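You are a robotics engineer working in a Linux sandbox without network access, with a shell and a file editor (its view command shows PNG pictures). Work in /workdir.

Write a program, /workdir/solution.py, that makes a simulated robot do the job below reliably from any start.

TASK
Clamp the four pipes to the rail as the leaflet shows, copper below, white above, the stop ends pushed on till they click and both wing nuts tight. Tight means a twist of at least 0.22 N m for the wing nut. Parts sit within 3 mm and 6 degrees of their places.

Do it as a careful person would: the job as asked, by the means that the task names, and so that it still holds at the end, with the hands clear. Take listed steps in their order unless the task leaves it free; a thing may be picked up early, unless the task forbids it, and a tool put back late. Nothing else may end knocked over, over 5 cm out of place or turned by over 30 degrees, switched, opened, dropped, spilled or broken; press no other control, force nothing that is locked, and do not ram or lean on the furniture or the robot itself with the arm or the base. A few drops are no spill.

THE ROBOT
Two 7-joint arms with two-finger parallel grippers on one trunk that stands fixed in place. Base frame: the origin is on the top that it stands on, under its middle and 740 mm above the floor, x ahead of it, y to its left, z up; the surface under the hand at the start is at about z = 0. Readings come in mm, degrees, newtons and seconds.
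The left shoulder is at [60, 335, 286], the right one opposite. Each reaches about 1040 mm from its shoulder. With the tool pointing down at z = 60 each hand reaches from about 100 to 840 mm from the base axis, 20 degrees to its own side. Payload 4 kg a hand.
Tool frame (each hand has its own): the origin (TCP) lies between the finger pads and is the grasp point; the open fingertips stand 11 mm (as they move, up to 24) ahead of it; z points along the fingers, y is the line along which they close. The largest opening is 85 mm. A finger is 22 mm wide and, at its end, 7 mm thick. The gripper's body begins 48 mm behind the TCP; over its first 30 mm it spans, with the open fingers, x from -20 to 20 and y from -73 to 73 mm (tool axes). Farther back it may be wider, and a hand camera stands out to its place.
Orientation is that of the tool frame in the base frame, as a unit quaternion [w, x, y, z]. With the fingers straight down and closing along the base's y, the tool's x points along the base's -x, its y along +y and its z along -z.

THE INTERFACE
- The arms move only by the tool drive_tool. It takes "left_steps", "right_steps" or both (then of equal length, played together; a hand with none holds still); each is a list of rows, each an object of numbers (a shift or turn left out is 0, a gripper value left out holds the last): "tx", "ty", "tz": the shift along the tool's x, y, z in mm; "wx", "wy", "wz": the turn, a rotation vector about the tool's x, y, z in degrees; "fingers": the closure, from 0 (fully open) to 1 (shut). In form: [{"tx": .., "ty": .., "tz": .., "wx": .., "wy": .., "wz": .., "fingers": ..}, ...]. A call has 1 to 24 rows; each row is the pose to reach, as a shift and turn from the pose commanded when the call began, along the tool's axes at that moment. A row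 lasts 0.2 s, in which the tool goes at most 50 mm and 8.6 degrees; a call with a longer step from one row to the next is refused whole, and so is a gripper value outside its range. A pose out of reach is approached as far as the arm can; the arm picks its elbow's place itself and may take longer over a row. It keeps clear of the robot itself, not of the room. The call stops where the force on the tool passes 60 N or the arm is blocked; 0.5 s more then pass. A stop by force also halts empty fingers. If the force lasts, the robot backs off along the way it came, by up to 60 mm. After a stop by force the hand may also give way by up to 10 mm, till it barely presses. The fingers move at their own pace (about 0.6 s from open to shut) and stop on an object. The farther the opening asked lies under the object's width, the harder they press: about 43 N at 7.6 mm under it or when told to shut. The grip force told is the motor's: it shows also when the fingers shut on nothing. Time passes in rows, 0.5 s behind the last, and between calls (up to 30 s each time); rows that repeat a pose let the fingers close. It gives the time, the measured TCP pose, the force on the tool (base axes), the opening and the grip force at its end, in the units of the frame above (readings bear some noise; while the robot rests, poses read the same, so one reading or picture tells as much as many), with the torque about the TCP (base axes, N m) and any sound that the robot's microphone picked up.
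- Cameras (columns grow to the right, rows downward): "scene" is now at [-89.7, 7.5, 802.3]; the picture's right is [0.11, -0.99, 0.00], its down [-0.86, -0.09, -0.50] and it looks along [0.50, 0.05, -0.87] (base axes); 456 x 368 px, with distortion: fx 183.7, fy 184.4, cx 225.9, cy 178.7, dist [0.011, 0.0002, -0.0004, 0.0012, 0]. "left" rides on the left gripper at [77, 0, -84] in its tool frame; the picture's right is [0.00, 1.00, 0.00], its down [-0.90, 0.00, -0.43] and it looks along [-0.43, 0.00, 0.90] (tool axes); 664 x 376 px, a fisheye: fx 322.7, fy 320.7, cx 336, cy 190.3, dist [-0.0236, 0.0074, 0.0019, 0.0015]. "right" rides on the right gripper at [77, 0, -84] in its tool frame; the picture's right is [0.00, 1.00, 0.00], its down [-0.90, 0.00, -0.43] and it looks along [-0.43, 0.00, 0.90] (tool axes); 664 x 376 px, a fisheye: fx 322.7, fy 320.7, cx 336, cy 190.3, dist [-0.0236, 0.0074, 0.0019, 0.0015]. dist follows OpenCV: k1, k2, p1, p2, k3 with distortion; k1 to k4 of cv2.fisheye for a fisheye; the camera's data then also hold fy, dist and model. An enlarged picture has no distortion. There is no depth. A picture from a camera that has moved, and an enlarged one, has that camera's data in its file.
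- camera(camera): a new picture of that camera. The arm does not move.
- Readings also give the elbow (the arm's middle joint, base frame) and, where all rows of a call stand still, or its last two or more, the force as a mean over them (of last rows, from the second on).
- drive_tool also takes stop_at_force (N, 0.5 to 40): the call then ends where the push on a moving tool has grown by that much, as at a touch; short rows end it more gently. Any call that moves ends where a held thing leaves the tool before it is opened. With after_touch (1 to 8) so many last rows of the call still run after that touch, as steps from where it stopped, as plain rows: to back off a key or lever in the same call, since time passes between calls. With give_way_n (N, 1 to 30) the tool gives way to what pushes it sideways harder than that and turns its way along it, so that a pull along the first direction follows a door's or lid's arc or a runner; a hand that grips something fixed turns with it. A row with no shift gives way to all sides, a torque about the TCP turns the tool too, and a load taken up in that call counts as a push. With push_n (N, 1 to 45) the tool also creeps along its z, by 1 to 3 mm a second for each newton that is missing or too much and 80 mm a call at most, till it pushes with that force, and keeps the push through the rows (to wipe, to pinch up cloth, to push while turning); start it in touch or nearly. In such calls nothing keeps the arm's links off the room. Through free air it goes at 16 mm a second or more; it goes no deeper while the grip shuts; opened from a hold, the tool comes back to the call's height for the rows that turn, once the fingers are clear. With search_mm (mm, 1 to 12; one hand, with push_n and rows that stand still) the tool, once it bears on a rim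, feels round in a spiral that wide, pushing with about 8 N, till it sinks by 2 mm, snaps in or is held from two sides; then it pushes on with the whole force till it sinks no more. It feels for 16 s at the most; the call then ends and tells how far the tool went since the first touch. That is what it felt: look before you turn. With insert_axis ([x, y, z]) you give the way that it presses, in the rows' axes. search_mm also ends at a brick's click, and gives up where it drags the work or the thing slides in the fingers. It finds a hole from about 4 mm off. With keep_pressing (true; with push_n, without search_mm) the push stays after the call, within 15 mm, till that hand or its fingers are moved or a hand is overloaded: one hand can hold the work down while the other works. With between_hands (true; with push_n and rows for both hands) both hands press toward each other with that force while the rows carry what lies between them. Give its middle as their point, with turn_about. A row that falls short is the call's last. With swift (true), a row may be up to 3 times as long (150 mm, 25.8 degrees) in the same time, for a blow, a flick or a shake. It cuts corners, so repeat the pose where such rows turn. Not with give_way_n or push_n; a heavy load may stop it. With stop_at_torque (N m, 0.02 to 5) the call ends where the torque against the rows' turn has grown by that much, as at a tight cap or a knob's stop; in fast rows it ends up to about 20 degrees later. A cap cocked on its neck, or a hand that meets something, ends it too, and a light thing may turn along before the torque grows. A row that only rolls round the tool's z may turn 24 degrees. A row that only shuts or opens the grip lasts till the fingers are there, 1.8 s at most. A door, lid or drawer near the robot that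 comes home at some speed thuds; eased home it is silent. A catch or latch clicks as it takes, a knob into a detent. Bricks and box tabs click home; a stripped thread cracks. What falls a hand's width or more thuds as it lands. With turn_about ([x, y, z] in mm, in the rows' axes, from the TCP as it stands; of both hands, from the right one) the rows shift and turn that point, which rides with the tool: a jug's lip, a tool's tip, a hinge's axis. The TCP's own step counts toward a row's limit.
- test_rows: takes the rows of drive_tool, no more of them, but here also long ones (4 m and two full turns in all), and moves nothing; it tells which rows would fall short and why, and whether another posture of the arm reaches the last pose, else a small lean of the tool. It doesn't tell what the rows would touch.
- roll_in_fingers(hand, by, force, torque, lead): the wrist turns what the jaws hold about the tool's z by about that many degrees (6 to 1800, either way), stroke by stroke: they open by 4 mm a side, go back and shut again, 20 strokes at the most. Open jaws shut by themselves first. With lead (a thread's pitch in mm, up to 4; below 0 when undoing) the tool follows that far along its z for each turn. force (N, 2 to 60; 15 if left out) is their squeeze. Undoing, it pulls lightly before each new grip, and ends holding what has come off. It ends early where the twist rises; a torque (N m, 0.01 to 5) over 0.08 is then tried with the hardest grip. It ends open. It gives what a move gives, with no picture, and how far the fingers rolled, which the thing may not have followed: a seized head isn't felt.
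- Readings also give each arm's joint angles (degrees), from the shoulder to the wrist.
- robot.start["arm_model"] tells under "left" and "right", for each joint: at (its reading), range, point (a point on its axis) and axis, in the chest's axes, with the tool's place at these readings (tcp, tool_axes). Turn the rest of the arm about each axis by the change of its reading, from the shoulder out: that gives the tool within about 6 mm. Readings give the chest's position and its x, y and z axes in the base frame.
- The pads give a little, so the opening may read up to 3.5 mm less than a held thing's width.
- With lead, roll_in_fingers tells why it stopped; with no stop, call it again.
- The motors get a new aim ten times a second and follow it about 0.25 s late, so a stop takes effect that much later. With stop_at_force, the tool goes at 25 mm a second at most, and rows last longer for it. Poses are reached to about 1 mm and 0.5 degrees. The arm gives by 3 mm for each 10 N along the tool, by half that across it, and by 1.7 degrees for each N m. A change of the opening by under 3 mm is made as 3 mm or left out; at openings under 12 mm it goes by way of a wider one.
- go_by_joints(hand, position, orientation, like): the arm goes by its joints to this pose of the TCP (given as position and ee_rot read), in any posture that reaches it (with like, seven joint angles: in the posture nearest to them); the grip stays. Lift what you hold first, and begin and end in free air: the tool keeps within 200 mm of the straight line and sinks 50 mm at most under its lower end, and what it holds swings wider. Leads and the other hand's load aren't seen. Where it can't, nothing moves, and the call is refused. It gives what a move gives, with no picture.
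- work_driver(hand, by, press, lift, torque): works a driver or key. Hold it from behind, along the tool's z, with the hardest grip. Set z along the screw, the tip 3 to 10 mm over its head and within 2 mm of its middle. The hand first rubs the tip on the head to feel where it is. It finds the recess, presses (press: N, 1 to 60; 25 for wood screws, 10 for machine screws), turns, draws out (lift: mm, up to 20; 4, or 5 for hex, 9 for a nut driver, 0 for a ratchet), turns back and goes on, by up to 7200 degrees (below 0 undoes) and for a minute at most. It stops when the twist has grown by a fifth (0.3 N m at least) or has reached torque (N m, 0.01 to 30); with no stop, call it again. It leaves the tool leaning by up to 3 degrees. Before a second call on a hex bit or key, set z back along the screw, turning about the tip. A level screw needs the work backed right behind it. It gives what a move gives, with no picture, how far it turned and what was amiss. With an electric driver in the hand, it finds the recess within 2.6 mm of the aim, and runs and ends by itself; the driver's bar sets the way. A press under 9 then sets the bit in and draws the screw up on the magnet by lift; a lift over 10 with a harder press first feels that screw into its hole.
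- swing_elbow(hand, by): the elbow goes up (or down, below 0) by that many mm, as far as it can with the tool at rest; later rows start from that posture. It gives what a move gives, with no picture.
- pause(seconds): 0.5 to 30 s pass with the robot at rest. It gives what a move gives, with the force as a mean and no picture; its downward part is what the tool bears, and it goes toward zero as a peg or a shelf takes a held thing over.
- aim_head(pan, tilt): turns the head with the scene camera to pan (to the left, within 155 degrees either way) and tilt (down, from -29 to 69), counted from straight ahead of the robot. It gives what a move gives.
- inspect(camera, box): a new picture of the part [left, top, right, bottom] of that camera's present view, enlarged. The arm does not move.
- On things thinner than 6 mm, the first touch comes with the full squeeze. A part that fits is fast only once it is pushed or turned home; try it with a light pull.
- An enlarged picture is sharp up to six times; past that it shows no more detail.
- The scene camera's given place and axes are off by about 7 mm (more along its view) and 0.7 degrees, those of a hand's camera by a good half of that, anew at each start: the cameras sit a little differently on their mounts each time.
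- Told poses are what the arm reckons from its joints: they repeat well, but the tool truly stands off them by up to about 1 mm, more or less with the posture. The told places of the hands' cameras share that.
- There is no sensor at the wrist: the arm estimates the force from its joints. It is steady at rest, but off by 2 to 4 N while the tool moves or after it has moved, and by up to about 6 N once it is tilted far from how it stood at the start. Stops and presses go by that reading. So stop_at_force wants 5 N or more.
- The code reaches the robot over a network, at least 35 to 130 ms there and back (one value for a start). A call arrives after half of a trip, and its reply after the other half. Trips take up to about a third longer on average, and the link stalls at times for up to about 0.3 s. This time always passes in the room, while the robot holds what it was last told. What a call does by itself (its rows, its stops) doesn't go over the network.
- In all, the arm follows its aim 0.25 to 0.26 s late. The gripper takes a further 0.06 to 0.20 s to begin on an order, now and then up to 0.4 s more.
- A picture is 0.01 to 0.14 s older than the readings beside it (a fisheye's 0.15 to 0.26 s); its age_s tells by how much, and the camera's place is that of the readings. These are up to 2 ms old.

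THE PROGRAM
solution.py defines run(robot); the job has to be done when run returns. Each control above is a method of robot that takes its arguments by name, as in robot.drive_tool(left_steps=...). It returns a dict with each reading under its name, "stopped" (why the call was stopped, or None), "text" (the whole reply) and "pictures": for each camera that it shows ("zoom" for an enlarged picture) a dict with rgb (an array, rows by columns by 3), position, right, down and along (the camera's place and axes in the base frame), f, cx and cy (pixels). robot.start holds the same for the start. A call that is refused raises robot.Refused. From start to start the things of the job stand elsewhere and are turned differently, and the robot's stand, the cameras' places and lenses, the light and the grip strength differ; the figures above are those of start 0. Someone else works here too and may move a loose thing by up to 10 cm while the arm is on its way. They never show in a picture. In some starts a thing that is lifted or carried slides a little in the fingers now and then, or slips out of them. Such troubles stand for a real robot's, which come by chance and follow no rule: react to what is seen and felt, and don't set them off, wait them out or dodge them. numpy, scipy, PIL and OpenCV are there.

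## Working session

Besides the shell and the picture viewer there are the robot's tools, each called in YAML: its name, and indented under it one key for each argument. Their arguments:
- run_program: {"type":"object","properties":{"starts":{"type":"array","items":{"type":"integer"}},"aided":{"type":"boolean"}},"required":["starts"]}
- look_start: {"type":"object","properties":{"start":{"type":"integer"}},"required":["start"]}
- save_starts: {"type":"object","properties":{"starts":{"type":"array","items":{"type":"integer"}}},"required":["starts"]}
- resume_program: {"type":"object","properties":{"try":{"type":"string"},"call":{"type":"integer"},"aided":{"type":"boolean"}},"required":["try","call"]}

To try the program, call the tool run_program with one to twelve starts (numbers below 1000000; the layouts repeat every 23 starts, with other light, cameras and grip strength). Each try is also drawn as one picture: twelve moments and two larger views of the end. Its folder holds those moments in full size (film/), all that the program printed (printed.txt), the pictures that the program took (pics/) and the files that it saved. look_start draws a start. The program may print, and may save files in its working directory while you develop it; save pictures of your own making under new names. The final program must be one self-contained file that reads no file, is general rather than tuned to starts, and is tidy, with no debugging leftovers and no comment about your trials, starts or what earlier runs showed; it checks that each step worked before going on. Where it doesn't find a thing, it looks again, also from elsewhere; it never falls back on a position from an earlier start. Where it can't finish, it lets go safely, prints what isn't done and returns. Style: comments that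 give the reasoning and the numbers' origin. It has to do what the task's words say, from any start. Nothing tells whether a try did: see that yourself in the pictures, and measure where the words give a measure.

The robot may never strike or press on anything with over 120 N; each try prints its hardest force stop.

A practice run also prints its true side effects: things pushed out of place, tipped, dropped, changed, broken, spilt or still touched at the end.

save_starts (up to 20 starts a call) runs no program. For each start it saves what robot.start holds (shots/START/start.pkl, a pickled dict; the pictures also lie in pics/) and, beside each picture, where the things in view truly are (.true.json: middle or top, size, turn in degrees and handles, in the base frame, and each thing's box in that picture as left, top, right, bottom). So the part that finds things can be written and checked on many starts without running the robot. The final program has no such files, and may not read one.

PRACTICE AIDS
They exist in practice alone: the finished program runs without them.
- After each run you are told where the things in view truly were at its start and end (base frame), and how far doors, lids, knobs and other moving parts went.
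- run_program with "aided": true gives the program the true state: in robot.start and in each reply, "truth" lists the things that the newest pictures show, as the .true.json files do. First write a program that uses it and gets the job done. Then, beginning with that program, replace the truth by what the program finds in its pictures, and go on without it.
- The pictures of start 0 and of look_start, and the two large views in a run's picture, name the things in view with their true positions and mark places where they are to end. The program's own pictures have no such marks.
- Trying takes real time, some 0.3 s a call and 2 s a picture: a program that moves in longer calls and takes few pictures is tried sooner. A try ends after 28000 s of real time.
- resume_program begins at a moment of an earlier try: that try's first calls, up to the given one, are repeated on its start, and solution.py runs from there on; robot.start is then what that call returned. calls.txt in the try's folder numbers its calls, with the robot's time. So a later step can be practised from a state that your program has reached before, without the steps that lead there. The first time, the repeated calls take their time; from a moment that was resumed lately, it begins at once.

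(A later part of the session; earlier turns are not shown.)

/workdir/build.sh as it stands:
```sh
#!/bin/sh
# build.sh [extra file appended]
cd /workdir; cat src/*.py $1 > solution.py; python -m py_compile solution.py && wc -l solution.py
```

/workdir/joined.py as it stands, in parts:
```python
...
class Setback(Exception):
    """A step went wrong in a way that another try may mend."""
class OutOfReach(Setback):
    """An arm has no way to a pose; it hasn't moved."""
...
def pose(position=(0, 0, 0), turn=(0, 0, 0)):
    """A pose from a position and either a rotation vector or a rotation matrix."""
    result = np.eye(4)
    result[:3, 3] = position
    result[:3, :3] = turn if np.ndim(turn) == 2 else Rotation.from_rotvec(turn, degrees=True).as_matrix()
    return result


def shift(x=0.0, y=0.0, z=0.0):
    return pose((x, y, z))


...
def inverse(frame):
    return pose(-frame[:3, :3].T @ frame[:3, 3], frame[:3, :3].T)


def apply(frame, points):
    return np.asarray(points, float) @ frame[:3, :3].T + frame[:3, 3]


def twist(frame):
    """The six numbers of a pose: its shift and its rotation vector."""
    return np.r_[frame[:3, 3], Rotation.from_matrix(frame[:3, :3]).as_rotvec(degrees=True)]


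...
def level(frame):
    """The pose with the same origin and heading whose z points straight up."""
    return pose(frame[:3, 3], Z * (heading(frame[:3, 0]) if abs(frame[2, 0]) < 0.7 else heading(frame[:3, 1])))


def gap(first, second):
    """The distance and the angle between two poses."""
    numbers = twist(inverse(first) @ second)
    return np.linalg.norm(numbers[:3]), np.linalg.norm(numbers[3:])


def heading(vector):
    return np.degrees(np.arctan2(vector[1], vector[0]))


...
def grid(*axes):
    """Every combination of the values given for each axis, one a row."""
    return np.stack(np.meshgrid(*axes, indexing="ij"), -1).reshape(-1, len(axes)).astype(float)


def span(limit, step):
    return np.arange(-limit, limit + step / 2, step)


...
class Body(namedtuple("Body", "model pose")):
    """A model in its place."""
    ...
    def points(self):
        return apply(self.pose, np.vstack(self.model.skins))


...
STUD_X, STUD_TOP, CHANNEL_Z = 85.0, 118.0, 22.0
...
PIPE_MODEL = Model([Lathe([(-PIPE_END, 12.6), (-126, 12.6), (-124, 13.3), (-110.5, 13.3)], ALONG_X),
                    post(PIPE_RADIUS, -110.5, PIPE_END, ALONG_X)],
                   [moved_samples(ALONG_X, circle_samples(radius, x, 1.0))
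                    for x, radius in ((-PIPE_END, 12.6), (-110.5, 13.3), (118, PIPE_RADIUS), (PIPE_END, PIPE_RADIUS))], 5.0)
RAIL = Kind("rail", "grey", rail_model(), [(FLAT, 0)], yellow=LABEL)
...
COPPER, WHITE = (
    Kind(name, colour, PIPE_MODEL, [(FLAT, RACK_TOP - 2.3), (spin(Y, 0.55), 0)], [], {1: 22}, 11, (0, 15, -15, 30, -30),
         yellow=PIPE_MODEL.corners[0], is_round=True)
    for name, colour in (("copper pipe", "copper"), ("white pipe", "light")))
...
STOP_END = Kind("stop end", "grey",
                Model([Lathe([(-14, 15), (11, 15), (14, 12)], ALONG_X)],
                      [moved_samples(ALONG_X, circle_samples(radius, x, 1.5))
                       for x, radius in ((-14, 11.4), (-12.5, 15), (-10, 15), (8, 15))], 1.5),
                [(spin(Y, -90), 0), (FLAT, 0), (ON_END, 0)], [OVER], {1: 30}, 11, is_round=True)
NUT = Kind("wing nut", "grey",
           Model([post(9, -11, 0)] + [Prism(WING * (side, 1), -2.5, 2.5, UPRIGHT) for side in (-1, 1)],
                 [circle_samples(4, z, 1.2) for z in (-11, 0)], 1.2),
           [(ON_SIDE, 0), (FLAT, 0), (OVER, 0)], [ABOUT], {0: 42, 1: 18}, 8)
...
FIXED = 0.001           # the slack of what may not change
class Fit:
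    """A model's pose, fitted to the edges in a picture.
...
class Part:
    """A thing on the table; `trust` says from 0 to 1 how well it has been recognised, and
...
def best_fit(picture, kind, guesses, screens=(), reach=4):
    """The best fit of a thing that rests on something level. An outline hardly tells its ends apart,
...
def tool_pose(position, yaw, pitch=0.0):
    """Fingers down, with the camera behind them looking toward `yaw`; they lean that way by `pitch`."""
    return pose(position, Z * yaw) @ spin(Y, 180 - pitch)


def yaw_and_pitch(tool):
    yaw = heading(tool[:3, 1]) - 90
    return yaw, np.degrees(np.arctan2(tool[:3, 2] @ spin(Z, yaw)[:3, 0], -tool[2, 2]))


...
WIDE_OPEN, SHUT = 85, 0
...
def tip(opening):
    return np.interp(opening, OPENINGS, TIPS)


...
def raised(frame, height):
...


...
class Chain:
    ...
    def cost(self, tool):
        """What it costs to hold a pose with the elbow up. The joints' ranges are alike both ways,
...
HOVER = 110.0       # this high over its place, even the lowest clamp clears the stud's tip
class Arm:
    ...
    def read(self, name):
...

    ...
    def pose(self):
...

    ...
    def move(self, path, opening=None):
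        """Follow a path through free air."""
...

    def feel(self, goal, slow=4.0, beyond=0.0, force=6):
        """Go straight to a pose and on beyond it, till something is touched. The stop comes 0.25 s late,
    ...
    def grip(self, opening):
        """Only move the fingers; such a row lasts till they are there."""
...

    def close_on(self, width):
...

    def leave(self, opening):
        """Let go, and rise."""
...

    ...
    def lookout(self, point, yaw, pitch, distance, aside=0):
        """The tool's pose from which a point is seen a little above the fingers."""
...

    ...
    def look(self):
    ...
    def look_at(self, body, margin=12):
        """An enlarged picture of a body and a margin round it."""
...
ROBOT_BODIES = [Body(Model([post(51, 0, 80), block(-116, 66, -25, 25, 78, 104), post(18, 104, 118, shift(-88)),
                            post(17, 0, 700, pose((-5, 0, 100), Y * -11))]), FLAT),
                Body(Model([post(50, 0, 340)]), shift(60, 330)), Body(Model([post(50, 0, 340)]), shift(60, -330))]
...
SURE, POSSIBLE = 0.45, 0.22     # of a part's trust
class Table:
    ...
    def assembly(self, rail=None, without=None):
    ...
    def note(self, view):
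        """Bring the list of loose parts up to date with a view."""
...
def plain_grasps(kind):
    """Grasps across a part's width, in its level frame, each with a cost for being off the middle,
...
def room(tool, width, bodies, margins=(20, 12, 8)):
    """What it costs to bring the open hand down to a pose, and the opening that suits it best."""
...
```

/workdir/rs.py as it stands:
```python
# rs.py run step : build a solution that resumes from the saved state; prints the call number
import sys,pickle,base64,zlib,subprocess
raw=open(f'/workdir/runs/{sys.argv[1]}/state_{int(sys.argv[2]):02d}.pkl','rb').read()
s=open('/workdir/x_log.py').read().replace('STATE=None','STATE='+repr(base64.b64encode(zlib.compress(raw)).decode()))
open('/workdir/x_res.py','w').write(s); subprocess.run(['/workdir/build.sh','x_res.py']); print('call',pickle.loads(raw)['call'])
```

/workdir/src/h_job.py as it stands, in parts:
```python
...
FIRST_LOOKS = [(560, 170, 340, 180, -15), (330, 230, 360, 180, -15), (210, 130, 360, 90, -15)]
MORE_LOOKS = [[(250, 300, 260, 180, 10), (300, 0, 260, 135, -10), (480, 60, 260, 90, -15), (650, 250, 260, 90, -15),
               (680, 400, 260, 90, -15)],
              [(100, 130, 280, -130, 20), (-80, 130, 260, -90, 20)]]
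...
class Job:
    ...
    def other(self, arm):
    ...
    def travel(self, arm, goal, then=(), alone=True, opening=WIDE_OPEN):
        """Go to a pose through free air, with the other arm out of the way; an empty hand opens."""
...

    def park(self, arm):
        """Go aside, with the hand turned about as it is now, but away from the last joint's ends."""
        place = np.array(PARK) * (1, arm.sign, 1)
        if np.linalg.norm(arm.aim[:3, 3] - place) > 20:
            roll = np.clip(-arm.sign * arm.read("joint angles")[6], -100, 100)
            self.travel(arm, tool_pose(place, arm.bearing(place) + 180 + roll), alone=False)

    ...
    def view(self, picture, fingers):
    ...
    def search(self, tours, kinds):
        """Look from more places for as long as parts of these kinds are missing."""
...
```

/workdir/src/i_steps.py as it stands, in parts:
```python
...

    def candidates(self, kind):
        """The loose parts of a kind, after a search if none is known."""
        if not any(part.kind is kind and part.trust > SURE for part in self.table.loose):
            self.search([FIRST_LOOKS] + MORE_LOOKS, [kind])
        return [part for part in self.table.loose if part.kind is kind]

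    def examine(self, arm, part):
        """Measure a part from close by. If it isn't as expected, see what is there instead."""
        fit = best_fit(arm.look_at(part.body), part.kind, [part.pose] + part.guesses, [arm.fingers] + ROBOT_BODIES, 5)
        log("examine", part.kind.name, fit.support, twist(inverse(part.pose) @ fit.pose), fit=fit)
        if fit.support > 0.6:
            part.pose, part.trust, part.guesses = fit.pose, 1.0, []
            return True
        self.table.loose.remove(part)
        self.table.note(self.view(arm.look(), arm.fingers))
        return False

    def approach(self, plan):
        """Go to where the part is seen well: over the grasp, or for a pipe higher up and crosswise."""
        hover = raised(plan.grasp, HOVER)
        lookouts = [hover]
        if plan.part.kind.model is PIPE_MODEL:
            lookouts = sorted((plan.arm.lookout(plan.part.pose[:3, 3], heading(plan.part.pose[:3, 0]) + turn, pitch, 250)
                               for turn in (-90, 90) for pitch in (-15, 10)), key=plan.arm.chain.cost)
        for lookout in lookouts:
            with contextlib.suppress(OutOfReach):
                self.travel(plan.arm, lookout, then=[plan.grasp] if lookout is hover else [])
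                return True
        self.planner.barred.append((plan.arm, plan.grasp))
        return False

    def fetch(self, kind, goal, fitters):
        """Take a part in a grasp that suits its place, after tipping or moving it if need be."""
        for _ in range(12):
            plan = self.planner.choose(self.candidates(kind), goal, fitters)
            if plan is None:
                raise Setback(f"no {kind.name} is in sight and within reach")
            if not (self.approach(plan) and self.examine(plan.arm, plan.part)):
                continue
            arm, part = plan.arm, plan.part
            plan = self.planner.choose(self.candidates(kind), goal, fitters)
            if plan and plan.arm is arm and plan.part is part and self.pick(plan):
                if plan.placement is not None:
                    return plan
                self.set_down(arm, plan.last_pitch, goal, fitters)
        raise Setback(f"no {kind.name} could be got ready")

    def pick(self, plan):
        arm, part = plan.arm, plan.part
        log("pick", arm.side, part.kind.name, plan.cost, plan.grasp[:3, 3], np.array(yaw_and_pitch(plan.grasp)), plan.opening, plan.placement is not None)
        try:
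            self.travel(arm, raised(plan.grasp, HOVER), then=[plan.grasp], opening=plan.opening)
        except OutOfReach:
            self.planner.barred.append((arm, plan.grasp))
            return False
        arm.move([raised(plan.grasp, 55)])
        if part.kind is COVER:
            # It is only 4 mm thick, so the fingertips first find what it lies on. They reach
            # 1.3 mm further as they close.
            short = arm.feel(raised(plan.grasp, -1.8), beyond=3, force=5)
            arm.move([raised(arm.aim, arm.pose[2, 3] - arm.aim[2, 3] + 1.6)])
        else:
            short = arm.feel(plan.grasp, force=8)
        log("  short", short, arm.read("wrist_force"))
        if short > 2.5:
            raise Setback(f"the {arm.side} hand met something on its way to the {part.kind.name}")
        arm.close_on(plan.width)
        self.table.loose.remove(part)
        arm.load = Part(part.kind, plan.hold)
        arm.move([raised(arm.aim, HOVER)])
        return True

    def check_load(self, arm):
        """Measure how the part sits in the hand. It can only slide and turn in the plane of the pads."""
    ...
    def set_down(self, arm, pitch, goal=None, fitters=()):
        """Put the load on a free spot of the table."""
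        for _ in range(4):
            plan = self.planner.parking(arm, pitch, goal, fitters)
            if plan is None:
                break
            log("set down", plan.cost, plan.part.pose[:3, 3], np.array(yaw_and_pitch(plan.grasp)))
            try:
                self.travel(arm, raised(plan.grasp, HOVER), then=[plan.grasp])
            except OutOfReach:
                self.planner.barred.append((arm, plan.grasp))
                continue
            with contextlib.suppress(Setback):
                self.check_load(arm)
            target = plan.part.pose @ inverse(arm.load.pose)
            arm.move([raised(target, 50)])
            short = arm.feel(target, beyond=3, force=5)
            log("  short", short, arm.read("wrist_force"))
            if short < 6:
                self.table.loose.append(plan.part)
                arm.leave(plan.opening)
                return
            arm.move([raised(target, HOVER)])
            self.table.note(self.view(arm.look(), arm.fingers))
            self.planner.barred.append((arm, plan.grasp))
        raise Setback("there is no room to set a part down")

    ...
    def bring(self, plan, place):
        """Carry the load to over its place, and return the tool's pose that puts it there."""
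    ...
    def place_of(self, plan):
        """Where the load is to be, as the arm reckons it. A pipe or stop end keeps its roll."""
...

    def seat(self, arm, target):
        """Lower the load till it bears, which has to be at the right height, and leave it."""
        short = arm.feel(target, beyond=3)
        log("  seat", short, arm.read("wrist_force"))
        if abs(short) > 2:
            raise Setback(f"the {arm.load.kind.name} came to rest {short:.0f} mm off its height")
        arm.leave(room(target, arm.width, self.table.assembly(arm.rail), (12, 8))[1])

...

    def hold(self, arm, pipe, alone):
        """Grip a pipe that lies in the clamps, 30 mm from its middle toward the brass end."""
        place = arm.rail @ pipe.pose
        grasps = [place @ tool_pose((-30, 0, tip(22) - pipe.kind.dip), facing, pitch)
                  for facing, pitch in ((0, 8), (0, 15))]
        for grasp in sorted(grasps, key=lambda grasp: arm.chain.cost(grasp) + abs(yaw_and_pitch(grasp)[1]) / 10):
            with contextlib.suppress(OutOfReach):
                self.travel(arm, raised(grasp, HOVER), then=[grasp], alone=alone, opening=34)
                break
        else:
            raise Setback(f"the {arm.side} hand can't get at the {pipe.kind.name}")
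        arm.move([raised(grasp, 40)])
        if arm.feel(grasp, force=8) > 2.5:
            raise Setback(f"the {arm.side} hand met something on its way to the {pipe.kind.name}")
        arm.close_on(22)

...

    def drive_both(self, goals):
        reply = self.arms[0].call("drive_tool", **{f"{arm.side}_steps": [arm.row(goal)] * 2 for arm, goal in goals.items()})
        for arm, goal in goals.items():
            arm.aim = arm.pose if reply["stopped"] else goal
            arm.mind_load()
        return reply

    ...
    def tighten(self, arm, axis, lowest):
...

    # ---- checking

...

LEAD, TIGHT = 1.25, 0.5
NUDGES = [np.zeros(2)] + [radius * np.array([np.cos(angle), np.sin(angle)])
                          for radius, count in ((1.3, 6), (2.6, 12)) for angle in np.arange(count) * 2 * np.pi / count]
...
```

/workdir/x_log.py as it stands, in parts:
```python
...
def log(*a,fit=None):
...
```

```bash
cd /workdir && python - <<'E'
p='src/i_steps.py'; s=open(p).read()
def sub(a,b,new):
    global s
    i=s.index(a); j=s.index(b,i) if b else len(s)
    s=s[:i]+new+s[j:]
sub("    def candidates(","    def approach(",'''    def candidates(self, kind):
        """The loose parts of a kind, after a search if none is known."""
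        if not any(part.kind is kind and part.trust > SURE for part in self.table.loose):
            self.search([FIRST_LOOKS] + MORE_LOOKS, [kind])
        return [part for part in self.table.loose if part.kind is kind]

    def look_about(self, arm, point):
        """Bring the list of loose parts up to date round a point."""
        bearing = arm.bearing(point)
        lookouts = [arm.lookout(point * (1, 1, 0), bearing + roll, pitch, 330)
                    for roll in range(60, 301, 60) for pitch in (-20, 0, 20)]
        with contextlib.suppress(OutOfReach):
            self.go_to_any(arm, lookouts)
        self.table.note(self.view(arm.look(), arm.fingers))

    def examine(self, arm, part):
        """Measure a part from close by. If it isn't as expected, see what is there instead."""
        fit = best_fit(arm.look_at(part.body, 15), part.kind, [part.pose] + part.guesses, [arm.fingers] + ROBOT_BODIES, 8)
        log("examine", part.kind.name, fit.support, twist(inverse(part.pose) @ fit.pose), fit=fit)
        if fit.support > 0.6:
            part.pose, part.trust, part.guesses = fit.pose, 1.0, []
            return True
        self.table.loose.remove(part)
        self.look_about(arm, part.pose[:3, 3])
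        return False

''')
sub("    def approach(","    def fetch(",'''    def approach(self, plan):
        """Go to where the part is seen well: over the grasp, or for a pipe higher up and crosswise."""
        arm, place = plan.arm, plan.part.pose
        try:
            if plan.part.kind.model is PIPE_MODEL:
                self.go_to_any(arm, [arm.lookout(place[:3, 3], heading(place[:3, 0]) + turn, pitch, 250)
                                     for turn in (-90, 90) for pitch in (-15, 10)])
            else:
                self.travel(arm, raised(plan.grasp, HOVER), then=[plan.grasp])
        except OutOfReach:
            self.planner.barred.append((arm, plan.grasp))
            return False
        return True

''')
s=s.replace('''            if plan is None:
                raise Setback(f"no {kind.name} is in sight and within reach")''','''            if plan is None:
                self.table.loose = [part for part in self.table.loose if part.kind is not kind]
                self.planner.barred = []
                raise Setback(f"no {kind.name} is in sight and within reach")''')
s=s.replace('''        log("  short", short, arm.read("wrist_force"))
        if short > 2.5:
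            raise Setback(f"the {arm.side} hand met something on its way to the {part.kind.name}")
        arm.close_on(plan.width)
        self.table.loose.remove(part)
''','''        log("  short", short, arm.read("wrist_force"))
        self.table.loose.remove(part)
        if short > 2.5:
            raise Setback(f"the {arm.side} hand met something on its way to the {part.kind.name}")
        arm.close_on(plan.width)
''')
s=s.replace('''            with contextlib.suppress(Setback):
                self.check_load(arm)
            target = plan.part.pose @ inverse(arm.load.pose)
            arm.move([raised(target, 50)])
            short = arm.feel(target, beyond=3, force=5)
            log("  short", short, arm.read("wrist_force"))
            if short < 6:''','''            try:
                self.check_load(arm)
                doubt = 6
            except Setback:
                doubt = 40
            target = plan.part.pose @ inverse(arm.load.pose)
            arm.move([raised(target, 50)])
            short = arm.feel(target, beyond=5, force=5)
            log("  short", short, arm.read("wrist_force"))
            if short < doubt:''')
sub("    def seat(","    def hold(",'''    def seat(self, arm, target, tolerance):
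        """Lower the load till it bears, which has to be at the right height, and leave it."""
        short = arm.feel(target, beyond=4)
        log("  seat", short, arm.read("wrist_force"))
        if abs(short) > tolerance:
            raise Setback(f"the {arm.load.kind.name} came to rest {short:.0f} mm off its height")
        arm.leave(room(target, arm.width, self.table.assembly(arm.rail), (12, 8))[1])

    def thread(self, plan):
        """Put a clamp or a cover over its stud. If it lands on the stud's tip, try round about."""
        arm, place = plan.arm, self.place_of(plan)
        self.bring(plan, place)
        height = arm.rail[2, 3] + STUD_TOP - apply(place, arm.load.kind.model.points)[:, 2].min()
        for nudge in NUDGES:
            target = shift(*nudge) @ place @ inverse(arm.load.pose)
            arm.move([raised(target, height + 6)])
            short = arm.feel(raised(target, height - 6), slow=10)
            log("  entry", nudge, short, arm.read("wrist_force"))
            if short < 2:
                return self.seat(arm, target, 3)
            arm.move([raised(arm.aim, 8)])
            self.check_load(arm)
        raise Setback(f"the {arm.load.kind.name} doesn't go over the stud")

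    def lay(self, plan):
        """Lay a pipe in its grooves. If it is tilted a little, they right it as it is let go."""
        target = self.bring(plan, self.place_of(plan))
        plan.arm.move([raised(target, 25)])
        self.seat(plan.arm, target, 6)

''')
sub("    def hold(","    def drive_both(",'''    def regrip(self, arm, grasp, kind, alone=True):
        """Grip a part that is on the rail."""
        width = kind.widths[1]
        self.travel(arm, raised(grasp, HOVER), then=[grasp], alone=alone, opening=width + 10)
        arm.move([raised(grasp, 40)])
        if arm.feel(grasp, force=8) > 2.5:
            raise Setback(f"the {arm.side} hand met something on its way to the {kind.name}")
        arm.close_on(width)

    def hold(self, pipe, alone):
        """Grip a pipe in the clamps. 30 mm off its middle and leaning by 8 degrees, the hand is
        clear of both the nearer stud and the hand at the stop end."""
        grasp = self.holder.rail @ pipe.pose @ tool_pose((-30, 0, 0), 0, 8) @ shift(z=pipe.kind.dip - 1.5 - tip(22))
        self.regrip(self.holder, grasp, pipe.kind, alone)

    def release(self, pipe, grasp):
        """Slide a held pipe along its grooves to its place, and let go."""
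        self.holder.move([shift(*-pipe.pose[0, 3] * self.holder.rail[:3, 0]) @ grasp] * 2)
        pipe.pose[0, 3] = 0
        self.holder.leave(32)

    def pipe_for(self, goal):
        return next(part for part in self.table.fitted if part.kind.model is PIPE_MODEL
                    and np.allclose(part.pose[1:3, 3], goal[1:3, 3]))

    def push_on(self, plan):
        """Bring a stop end's mouth over its pipe, which the other hand holds, and push it home."""
        arm, pipe = plan.arm, self.pipe_for(plan.placement)
        # Its mouth begins 5 mm before the pipe's end, and it goes on by 22 mm.
        place = arm.rail @ shift(pipe.pose[0, 3] + 27) @ plan.placement
        self.bring(plan, place)
        self.hold(pipe, alone=False)
        for nudge in NUDGES:
            self.check_load(arm)
            start = shift(*arm.rail[:3, 1:3] @ nudge) @ place @ inverse(arm.load.pose)
            if gap(arm.aim, start)[0] > 40:
                arm.move([raised(start, 40)])
                if arm.feel(start, force=8) > 2:
                    raise Setback("something is in the stop end's way")
            arm.move([start])
            short = arm.feel(shift(*-11 * arm.rail[:3, 0]) @ start, slow=11)
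            log("  mouth", nudge, short, arm.read("wrist_force"))
            if short < 3:
                return self.push_home(pipe)
            arm.move([start])
        raise Setback("the stop end doesn't go over the pipe")

    def push_home(self, pipe):
        """Push till the click. Each arm gives by about 5 mm for 10 N; the holder makes up for that,
        so the pipe stays put. Push fits take up to 45 N, and the force reads up to 4 N off."""
        arm, holder, way = self.pusher, self.holder, -self.pusher.rail[:3, 0]
        home, grasp, arm.load = holder.pose, holder.aim, None
        for _ in range(30):
            reply = self.drive_both({arm: shift(*way * 2.5) @ arm.aim,
                                     holder: shift(*way * (way @ (home - holder.pose)[:3, 3])) @ holder.aim})
            push, clicked = -way @ arm.read("wrist_force"), "snap" in str(reply.get("heard"))
            log("  push", way @ (arm.pose - holder.pose)[:3, 3], push, way @ holder.read("wrist_force"), way @ (holder.pose - home)[:3, 3], reply.get("heard"), reply["stopped"])
            if clicked or push > 52 or reply["stopped"] or arm.opening < 20:
                break
        self.drive_both({hand: shift(*way * (way @ (hand.pose - hand.aim)[:3, 3])) @ hand.aim for hand in self.arms})
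        arm.leave(38)
        self.release(pipe, grasp)
        if not clicked:
            raise Setback("the stop end didn't click")

''')
sub("    # ---- checking","LEAD, TIGHT",'''    # ---- checking and mending

    def review(self, kind, goal):
        """How a part sits on the rail, measured in one picture with the rail itself; None if it isn't there.
        From above, heights are hard to see; they are felt when a part is put on."""
        arm = min(self.arms, key=lambda arm: gap(arm.aim, self.table.rail)[0])
        self.go_to_any(arm, [arm.lookout(apply(arm.rail, (0, 0, 40)), heading(arm.rail[:3, 0]) + turn, pitch, 290)
                             for turn in (-90, 90) for pitch in (0, -15)])
        picture = arm.look_at(Body(RAIL.model, arm.rail), 45)
        others = self.table.assembly(arm.rail)[1:] + [arm.fingers]
        rail = Fit(picture, RAIL.model, arm.rail, arm.rail, [1.5, 1.5, 0.5, FIXED, FIXED, 0.3],
                   others + [Body(kind.model, arm.rail @ goal)]).pose

        def measure(kind, goal, screens):
            place = rail @ goal
            if kind is NUT:     # it may stand at any height and turn of its thread
                slack, trials = [0.7, 0.7, 4, FIXED, FIXED, 90], grid([0], [0], (0, 4, 8), [0], [0], span(90, 5))
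            elif kind.is_round:
                slack, trials = [15, 1, FIXED, FIXED, FIXED, 0.3], grid(span(30, 1), [0], [0], [0], [0], [0])
            else:
                slack, trials = [1, 1, 0.3, 1, 1, 3], grid([0], [0], [0], [0], [0], span(12, 2))
            fit = Fit(picture, kind.model, place, pose(place[:3, 3], rail[:3, :3]), slack, screens + [arm.fingers], trials)
            log("review", kind.name, fit.support, fit.change, fit=fit)
            return inverse(rail) @ fit.pose if fit.support > 0.6 else None

        seen = measure(kind, goal, self.table.assembly(rail))
        if kind is STOP_END:
            pipe = self.pipe_for(goal)
            found = measure(pipe.kind, pipe.pose, self.table.assembly(rail, pipe)
                            + ([] if seen is None else [Body(kind.model, rail @ seen)]))
            pipe.pose[0, 3] = pipe.pose[0, 3] if found is None else found[0, 3]
        return seen

    def let_go(self):
        """After a setback, free the hands and lift them; a load is set down on the table."""
        for arm in sorted(self.arms, key=lambda arm: arm.load is not None):
            with contextlib.suppress(Setback):
                if not arm.load:
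                    arm.grip(min(max(arm.opening, arm.width) + 10, WIDE_OPEN))
                arm.move([raised(arm.aim, np.clip(HOVER + 90 - arm.aim[2, 3], 0, HOVER + 20))])
                if arm.load:
                    self.set_down(arm, arm.load.pitch)

    def mend(self, kind, goal, seen):
        """Bring a part that is on the rail, but not as it should be, into its place."""
        if kind is NUT:
            arm = min(self.arms, key=lambda arm: gap(arm.aim, self.table.rail)[0])
            grasps = [level(arm.rail @ seen) @ relative for _, relative, suits in plain_grasps(NUT) if suits]
            self.regrip(arm, min(grasps, key=arm.chain.cost), NUT)
            self.tighten(arm, (arm.rail @ goal)[:2, 3], (arm.rail @ goal @ grasps[0] @ inverse(arm.rail @ seen))[2, 3])
        elif kind is STOP_END:
            grasp = self.pusher.rail @ shift(seen[0, 3] - goal[0, 3]) @ goal @ next(plain_grasps(kind))[1]
            self.travel(self.pusher, raised(grasp, HOVER), then=[grasp], opening=38)
            self.hold(self.pipe_for(goal), alone=False)
            self.regrip(self.pusher, grasp, kind, alone=False)
            self.push_home(self.pipe_for(goal))

    def fit(self, kind, goal):
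        """Carry out one step, and go on trying till it is seen to be done."""
        seen = None
        for _ in range(6):
            try:
                if seen is None:
                    plan = self.fetch(kind, goal, [self.pusher] if kind is STOP_END else self.arms)
                    {STOP_END: self.push_on, NUT: self.screw_on, COPPER: self.lay, WHITE: self.lay}.get(kind, self.thread)(plan)
                else:
                    self.mend(kind, goal, seen)
                fast = True
            except Setback as setback:
                print(f"Setback: {setback}.")
                log("SETBACK", setback)
                mishap = min(self.arms, key=lambda arm: arm.aim[2, 3])
                spot, fast = mishap.aim[:3, 3], kind not in (STOP_END, NUT)
                self.let_go()
                self.look_about(mishap, spot)
            seen = self.review(kind, goal)
            if seen is None:
                self.search([FIRST_LOOKS] + MORE_LOOKS, [kind])
            elif fast:
                self.table.fitted.append(Part(kind, goal.copy()))
                if kind.model is PIPE_MODEL:
                    self.table.fitted[-1].pose[0, 3] = seen[0, 3]
                if kind.is_round:
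                    pipe = self.pipe_for(goal)
                    if abs(pipe.pose[0, 3]) > (1.5 if kind is STOP_END else 5):
                        self.hold(pipe, alone=True)
                        self.release(pipe, self.holder.aim)
                return
        raise Setback(f"the {kind.name} couldn't be fitted")

    @property
    def pusher(self):
        """The arm toward which the rail's arrow points."""
        return max(self.arms, key=lambda arm: arm.chain.shoulder @ self.table.rail[:3, 0])

    @property
    def holder(self):
        return self.other(self.pusher)


''')
s=s.replace("arm.load = Part(part.kind, plan.hold)","arm.load = Part(part.kind, plan.hold)\n        arm.load.pitch = yaw_and_pitch(plan.grasp)[1]")
open(p,'w').write(s)
p='src/h_job.py'; s=open(p).read()
s=s.replace('''    def park(self, arm):''','''    def go_to_any(self, arm, goals):
        """Go to the handiest of some poses that the arm can get to."""
        for goal in sorted(goals, key=lambda tool: arm.chain.cost(tool) + gap(arm.aim, tool)[1] / 200)[:4]:
            with contextlib.suppress(OutOfReach):
                return self.travel(arm, goal)
        raise OutOfReach(f"the {arm.side} arm has no way to {goals[0][:3, 3].round()}")

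    def park(self, arm):''')
open(p,'w').write(s)
E
python rs.py 029_start0 9
```

```text
1923 solution.py
call 326
```

resume_program:
  try: "029_start0"
  call: 326

```text
start 0: the program ran to its end; ended at 2336 s after 1075 calls; force stops 0; side effects: none; picture: runs/030_start0/film.png
truly, at the start (base frame, mm): green clamp half middle [205.0, 333.0, 10.0], turned 32.0 degrees; black middle clamp middle [217.0, -49.0, 22.0], turned 135.0 degrees; green clamp half middle [130.0, 1.0, 10.0], turned 160.0 degrees; clamp cover plate middle [318.0, 222.0, 16.0], turned 112.0 degrees; green clamp half middle [233.0, 76.0, 10.0], turned 139.0 degrees; black middle clamp middle [279.0, -191.0, 22.0], turned 153.0 degrees; green clamp half middle [107.0, 99.0, 10.0], turned 121.0 degrees; clamp cover plate middle [293.0, 285.0, 16.0], turned 112.0 degrees; copper pipe length middle [592.0, -220.0, 25.0], turned 161.0 degrees; copper pipe length middle [649.0, -239.0, 25.0], turned 161.0 degrees; white pipe length middle [706.0, -259.0, 25.0], turned 161.0 degrees; white pipe length middle [762.0, -278.0, 25.0], turned 161.0 degrees; wing nut middle [456.0, 177.0, 9.0], turned 128.0 degrees; wing nut middle [532.0, -48.0, 9.0], turned 58.0 degrees; pipe stop end middle [437.0, 79.0, 14.0], turned -179.0 degrees; pipe stop end middle [542.0, 88.0, 14.0], turned 120.0 degrees
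truly, at the end (base frame, mm): green clamp half middle [357.0, -17.0, 32.0], turned 135.0 degrees; black middle clamp middle [357.0, -17.0, 64.0], turned 135.0 degrees; green clamp half middle [357.0, -17.0, 96.0], turned 134.0 degrees; clamp cover plate middle [478.0, -138.0, 108.0], turned 135.0 degrees; green clamp half middle [477.0, -138.0, 32.0], turned 135.0 degrees; black middle clamp middle [478.0, -138.0, 64.0], turned 135.0 degrees; green clamp half middle [477.0, -138.0, 96.0], turned 135.0 degrees; clamp cover plate middle [357.0, -18.0, 108.0], turned -45.0 degrees; copper pipe length middle [436.0, -61.0, 42.0], turned 45.0 degrees; copper pipe length middle [400.0, -96.0, 42.0], turned 45.0 degrees; white pipe length middle [435.0, -60.0, 86.0], turned 45.0 degrees; white pipe length middle [399.0, -95.0, 86.0], turned 45.0 degrees; wing nut middle [477.0, -138.0, 127.0], turned -18.0 degrees; wing nut middle [532.0, -48.0, 9.0], turned 58.0 degrees; pipe stop end middle [343.0, 33.0, 42.0], turned -135.0 degrees; pipe stop end middle [307.0, -2.0, 42.0], turned 44.0 degrees
 within reach
[1063 1736s] review wing nut 0.5 [ -0.5    0.73   5.74  -0.    -0.   -60.92]
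[1101 1802s]   elbow 28.63 [ -3.2  15.   42.5  79.2 -10.1  89.6  47.3] [0.21 0.15 0.4  0.05 0.11 0.31]
[1124 1840s]   elbow 250.26 [  50.4  -39.5  -45.8  130.9  -30.    60.3 -173. ] [-0.46  0.26 -0.09  0.12 -0.08  0.01]
Setback: no wing nut is in sight and within reach.
[1135 1863s] SETBACK no wing nut is in sight and within reach
[1146 1880s] review wing nut 0.49 [ -0.63   1.16   5.69  -0.    -0.   -60.84]
[1185 1949s]   elbow 33.62 [109.1 -16.2 133.6  79.2  11.4  89.3  17.5] [ 0.2  -0.29 -0.36  0.15  0.13  0.04]
[1192 1959s]   elbow 32.67 [ 98.5  12.4  52.7 107.2 -11.4  55.7   3.3] [-0.07  0.1  -0.17 -0.05  0.06 -0.06]
Setback: no wing nut is in sight and within reach.
[1220 2012s] SETBACK no wing nut is in sight and within reach
[1225 2020s]   elbow 262.93 [  52.1  -38.7  -45.7  131.1  -29.1   59.3 -174.2] [-0.31  0.1  -0.64  0.1  -0.12  0.22]
[1234 2042s] review wing nut 0.52 [ -0.75   0.89   5.31  -0.    -0.   -60.94]
[1235 2044s]   elbow 28.53 [ 59.9  35.7  24.8  72.9 -14.7  74.4 -80.4] [ 0.49 -0.1  -0.72 -0.11 -0.04  0.12]
[1247 2067s]   elbow 88.72 [107.6 -16.6 130.9  79.3  12.5  89.5  90.3] [ 0.24 -0.04  0.01 -0.02 -0.1  -0.03]
[1251 2076s]   elbow 100.33 [ 44.   20.6  34.5  79.9  -8.8  68.3 -10.5] [-0.06 -0.04 -0.39  0.01  0.09 -0.07]
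[1278 2119s]   elbow 65.97 [136.9   8.8 140.8 122.5  -4.8  74.2   6.4] [ 0.4   0.36  0.09  0.02  0.15 -0.07]
[1282 2126s]   elbow 40.56 [100.3  12.9  55.5 107.2 -12.9  55.8   4.8] [ 0.54 -0.3  -0.23 -0.19  0.1  -0.15]
[1311 2182s]   elbow 252.67 [  52.3  -38.2  -46.1  130.8  -28.5   59.3 -175.3] [-0.05  0.22 -0.66 -0.04  0.08 -0.21]
[1314 2188s]   elbow 80.4 [108.1 -16.8 131.2  79.2  12.5  89.7  90.3] [ 0.43  0.26  0.32 -0.02  0.01  0.11]
[1317 2196s] examine wing nut 0.25 [ 3.88 -5.24 -0.    0.    0.    8.42]
Setback: no wing nut is in sight and within reach.
[1320 2199s] SETBACK no wing nut is in sight and within reach
[1330 2211s] review wing nut 0.41 [ -0.87   0.05   4.84   0.    -0.   -53.89]
[1390 2312s]   elbow 159.19 [  51.1  -39.2  -45.6  130.9  -29.7   60.2 -173.5] [ 0.2   0.1  -0.39  0.12 -0.08  0.09]
Traceback (most recent call last):
  File "solution.py", line 1920, in run
    try: job.fit(kind,goal)
         ~~~~~~~^^^^^^^^^^^
  File "solution.py", line 1829, in fit
    raise Setback(f"the {kind.name} couldn't be fitted")
<run_path>.Setback: the wing nut couldn't be fitted
SETBACK the wing nut couldn't be fitted
```

```bash
cd /workdir; grep -v "elbow\|push " runs/030_start0/printed.txt | cut -c1-190 | head -135; grep -c "" runs/030_start0/printed.txt; grep SAVED runs/030_start0/printed.txt | tail -1
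```

```text
SAVED 9 call 326 cpu 1 wall 350
[329 538s] examine white pipe 0.78 [ 0.25  0.62  0.   -0.    0.   -0.16]
[329 538s] pick right white pipe 1.4 [ 765.1  -278.75   38.19] [-108.98    0.  ] 42 True
[333 547s]   short -0.29 [ 0.4  1.2 -0.2]
[338 554s] in hand white pipe 1.0 [-0.   -0.19 -0.66  0.    0.16  0.  ] 22
[340 558s]   seat 0.58 [0.9 1.  0.5]
[345 564s] review white pipe 0.8 [-0.22 -0.6   0.    0.    0.   -0.17]
SAVED 10 call 345 cpu 3 wall 388
[348 570s] examine stop end 0.98 [-0.   -3.19  4.15 90.28  0.    0.  ]
[348 570s] pick right stop end 6.81 [ 384.81 -208.08   26.  ] [-242.64   45.  ] 50 False
[352 578s]   short -0.2 [ 1.4  0.6 -0.7]
[354 581s] set down 5.62 [300.  105.   14.8] [-240.  -45.]
[358 588s] in hand stop end 0.97 [-1.4  -0.32  1.44 -0.   -1.21  0.  ] 29
[360 593s]   short 0.68 [0.9 0.6 1. ]
[368 606s] examine stop end 0.88 [ 0.07  2.86  0.   -0.   -0.   -0.11]
[368 606s] pick left stop end 3.11 [302.44 106.49  27.72] [-239.89    0.  ] 50 True
[372 613s]   short 0.38 [1.2 1.3 2.5]
[377 617s] in hand stop end 0.82 [-0.68  0.25  1.07  0.    0.17 -0.  ] 29
[385 634s] in hand stop end 0.83 [-0.02  0.25  0.03 -0.   -0.03 -0.  ] 29
[389 643s]   mouth [0. 0.] 0.58 [0.4 1.9 1.2]
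   !! 408 drive_tool None stopped in row 2 (left hand): the arm was blocked; the commanded pose is now the measured one
Setback: the stop end didn't click.
[414 671s] SETBACK the stop end didn't click
[428 689s] review stop end 0.78 [ 4.61 -0.79 -0.   -0.   -0.   -0.49]
[428 689s] review white pipe 0.81 [-1.06 -0.01 -0.   -0.   -0.   -0.33]
   !! 454 drive_tool snap None
[465 736s] review stop end 0.82 [ 1.1  -0.53 -0.    0.    0.   -0.32]
[465 736s] review white pipe 0.64 [ 0.51 -0.63  0.   -0.    0.    0.06]
SAVED 11 call 465 cpu 14 wall 696
[471 749s] examine stop end 0.97 [-0.    3.33 -1.27 76.99 -0.   -0.  ]
[471 749s] pick left stop end 7.03 [ 316.33 -119.06   26.  ] [16.8 45. ] 50 False
[475 758s]   short -0.4 [1.3 1.9 3.9]
[477 761s] set down 3.87 [ 300. -210.   15.] [-180.  -45.]
[481 768s] in hand stop end 0.99 [-0.45  0.14  0.68 -0.    2.12  0.  ] 30
[483 773s]   short -1.01 [1.  2.6 3.2]
[488 778s] examine stop end 0.9 [ 0.91 -1.83 -0.   -0.    0.    0.12]
[488 778s] pick left stop end 2.98 [ 299.09 -208.17   27.93] [-179.88    0.  ] 50 True
[492 784s]   short 0.67 [1.2 1.1 1.9]
[497 789s] in hand stop end 0.85 [-0.55  0.22  0.96 -0.    1.02 -0.  ] 29
[503 798s] in hand stop end 0.85 [ 0.01  0.22 -0.01 -0.   -0.01 -0.  ] 29
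[507 806s]   mouth [0. 0.] 0.33 [-1.3  3.7  0.2]
   !! 518 drive_tool snap None
[530 834s] review stop end 0.86 [ 1.13 -0.19 -0.   -0.    0.    0.28]
[530 834s] review white pipe 0.74 [ 0.27  0.17 -0.   -0.   -0.   -0.13]
SAVED 12 call 530 cpu 21 wall 853
[533 838s] examine green clamp half 1.0 [ 0.93 -0.57 -0.   -0.   -0.    0.16]
[533 838s] pick right green clamp half 2.53 [107.87  99.82  30.93] [-149.01    0.  ] 50 True
[537 845s]   short 0.17 [0.7 0.4 0.5]
[542 851s] in hand green clamp half 0.99 [-0.29 -0.26  0.36  0.    0.13 -0.  ] 30
[544 855s]   entry [0. 0.] 0.15 [ 1.3  1.5 -0.5]
[545 858s]   seat 0.04 [ 0.8  0.2 -0.4]
[550 862s] review green clamp half 0.92 [-0.6   0.65 -0.19 -0.39  0.54 -0.08]
SAVED 13 call 550 cpu 25 wall 889
[553 866s] examine green clamp half 1.0 [ 0.04  0.11  0.   -0.    0.   -0.12]
[553 866s] pick right green clamp half 5.47 [144.25  38.53  32.96] [-109.93   15.  ] 50 True
[557 874s]   short -0.26 [ 1.4  1.9 -1.5]
[562 879s] in hand green clamp half 0.87 [-1.04 -0.56  0.44  0.   -0.16  0.  ] 30
[564 883s]   entry [0. 0.] -0.31 [ 0.9  1.6 -1.4]
[565 886s]   seat -0.11 [0.7 2.2 1.5]
[570 889s] review green clamp half 0.87 [ 0.46 -0.35 -0.13 -0.51  0.66 -0.82]
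SAVED 14 call 570 cpu 29 wall 927
[573 893s] examine cover 0.91 [ 1.1   1.06 -0.   -0.    0.    0.48]
[573 893s] pick right cover 1.84 [319.23 221.71  38.43] [-158.41    0.  ] 40 True
[578 901s]   short -0.13 [ 2.6  1.5 -0.9]
[583 907s] in hand cover 0.99 [ 0.15 -0.21 -0.28  0.   -0.2   0.  ] 30
[585 911s]   entry [0. 0.] -0.42 [ 2.2  0.8 -1.7]
[586 913s]   seat -0.04 [2.1 0.2 0.3]
[591 917s] review cover 0.59 [-0.3   0.13  0.21 -0.16  3.09 -0.11]
[674 1073s] examine cover 0.86 [-2.49 -1.34 -0.    0.    0.    0.06]
[674 1073s] pick right cover 1.83 [292.79 284.18  38.43] [21.58  0.  ] 40 True
[679 1081s]   short -0.13 [ 2.7  0.2 -0.9]
[685 1090s] in hand cover 0.98 [-0.23 -0.26 -0.32  0.   -0.09 -0.  ] 30
[687 1094s]   entry [0. 0.] -0.59 [ 1.9  0.9 -1.6]
[689 1097s]   seat 4.02 [ 1.5  1.  -1.4]
Setback: the cover came to rest 4 mm off its height.
[689 1097s] SETBACK the cover came to rest 4 mm off its height
[692 1100s] set down 1.79 [230.  70.   2.] [-150.     -0.09]
[696 1106s] in hand cover 0.98 [ 0.08 -0.24 -0.15  0.    0.03 -0.  ] 30
[698 1111s]   short 0.04 [ 1.7  0.6 -0.3]
[706 1119s] review cover 0.52 [-0.53 -0.37  0.13  0.47  2.41 -0.11]
[789 1283s] examine cover 0.91 [ 0.91  0.82 -0.    0.    0.   -0.12]
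[789 1283s] pick right cover 0.85 [229.62  68.84  24.43] [-150.12    0.  ] 40 True
[795 1295s]   short 0.08 [ 1.5  0.6 -1. ]
[800 1300s] in hand cover 0.96 [ 0.15 -0.25 -0.42  0.   -0.04 -0.  ] 30
[802 1304s]   entry [0. 0.] 0.12 [ 2.1  0.7 -1.4]
[804 1308s]   seat 3.91 [ 1.3  1.  -0.1]
Setback: the cover came to rest 4 mm off its height.
[804 1308s] SETBACK the cover came to rest 4 mm off its height
[807 1310s] set down 1.79 [230.  70.   2.] [-150.     -0.04]
[810 1314s] in hand cover 0.99 [ 0.07 -0.22 -0.14  0.    0.14 -0.  ] 30
[812 1319s]   short -0.06 [1.9 0.7 0.1]
[820 1326s] review cover 0.61 [-0.35 -0.62  0.2   0.52  3.17  0.15]
SAVED 15 call 820 cpu 132 wall 1492
[823 1329s] examine cover 0.94 [ 0.55  0.95 -0.   -0.   -0.   -0.08]
[823 1329s] pick right cover 0.85 [229.99  68.91  24.43] [-150.08    0.  ] 40 True
[828 1338s]   short -0.23 [ 1.3  0.1 -1.7]
[833 1342s] in hand cover 0.99 [-0.56 -0.23  0.27 -0.   -0.12  0.  ] 30
[835 1346s]   entry [0. 0.] -0.49 [ 1.1  1.1 -1.7]
[836 1348s]   seat 0.02 [ 1.6  1.8 -0.7]
[841 1352s] review cover 0.73 [ 0.32  0.52  0.03 -1.01 -1.34 -0.46]
SAVED 16 call 841 cpu 134 wall 1533
[847 1363s] examine wing nut 0.69 [-0.95 -0.   -0.6   0.    0.28 -0.  ]
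[847 1363s] pick left wing nut 6.28 [466.9  185.03  24.89] [-142.26   45.  ] 62 False
[852 1371s]   short -0.09 [0.  1.3 1.9]
[854 1374s] set down 3.47 [475. 140.  11.] [-90. -45.]
[857 1380s] in hand wing nut 0.76 [-4.1   0.11  4.32 -0.    4.87 -0.  ] 42
[859 1385s]   short -4.13 [4.2 2.2 3.2]
[865 1394s] examine wing nut 0.71 [-0.69  2.34 -0.   -0.    0.    0.85]
[865 1394s] pick left wing nut 2.34 [475.69 137.66  27.18] [-179.15    0.  ] 38 True
[869 1400s]   short -0.28 [1.1 1.3 1.1]
[874 1406s] in hand wing nut 0.74 [-2.41  0.15  3.13  0.   -0.64 -0.  ] 18
[879 1413s]   touch [0. 0.] -3.16 144.1 [ 1.8 -0.7  0.7]
[882 1420s]   pull 143.4 143.4 [ 4.1 -2.5 -2.8] [-0.33  0.08  0.19]
Setback: the left arm didn't arrive: out of reach.
[883 1421s] SETBACK the left arm didn't arrive: out of reach
   !! 886 drive_tool None stopped in row 3 (left hand): the held thing left the tool; the commanded pose is now the measured one
[893 1432s] review wing nut 0.26 [ -0.27   0.18  -0.58  -0.     0.   -74.34]
Setback: no wing nut is in sight and within reach.
[964 1555s] SETBACK no wing nut is in sight and within reach
[978 1585s] review wing nut 0.49 [ -0.55   0.91   5.91  -0.    -0.   -60.45]
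Setback: no wing nut is in sight and within reach.
[1052 1719s] SETBACK no wing nut is in sight and within reach
[1063 1736s] review wing nut 0.5 [ -0.5    0.73   5.74  -0.    -0.   -60.92]
Setback: no wing nut is in sight and within reach.
[1135 1863s] SETBACK no wing nut is in sight and within reach
[1146 1880s] review wing nut 0.49 [ -0.63   1.16   5.69  -0.    -0.   -60.84]
Setback: no wing nut is in sight and within reach.
[1220 2012s] SETBACK no wing nut is in sight and within reach
[1234 2042s] review wing nut 0.52 [ -0.75   0.89   5.31  -0.    -0.   -60.94]
[1317 2196s] examine wing nut 0.25 [ 3.88 -5.24 -0.    0.    0.    8.42]
Setback: no wing nut is in sight and within reach.
[1320 2199s] SETBACK no wing nut is in sight and within reach
[1330 2211s] review wing nut 0.41 [ -0.87   0.05   4.84   0.    -0.   -53.89]
Traceback (most recent call last):
  File "solution.py", line 1920, in run
222
SAVED 16 call 841 cpu 134 wall 1533
```

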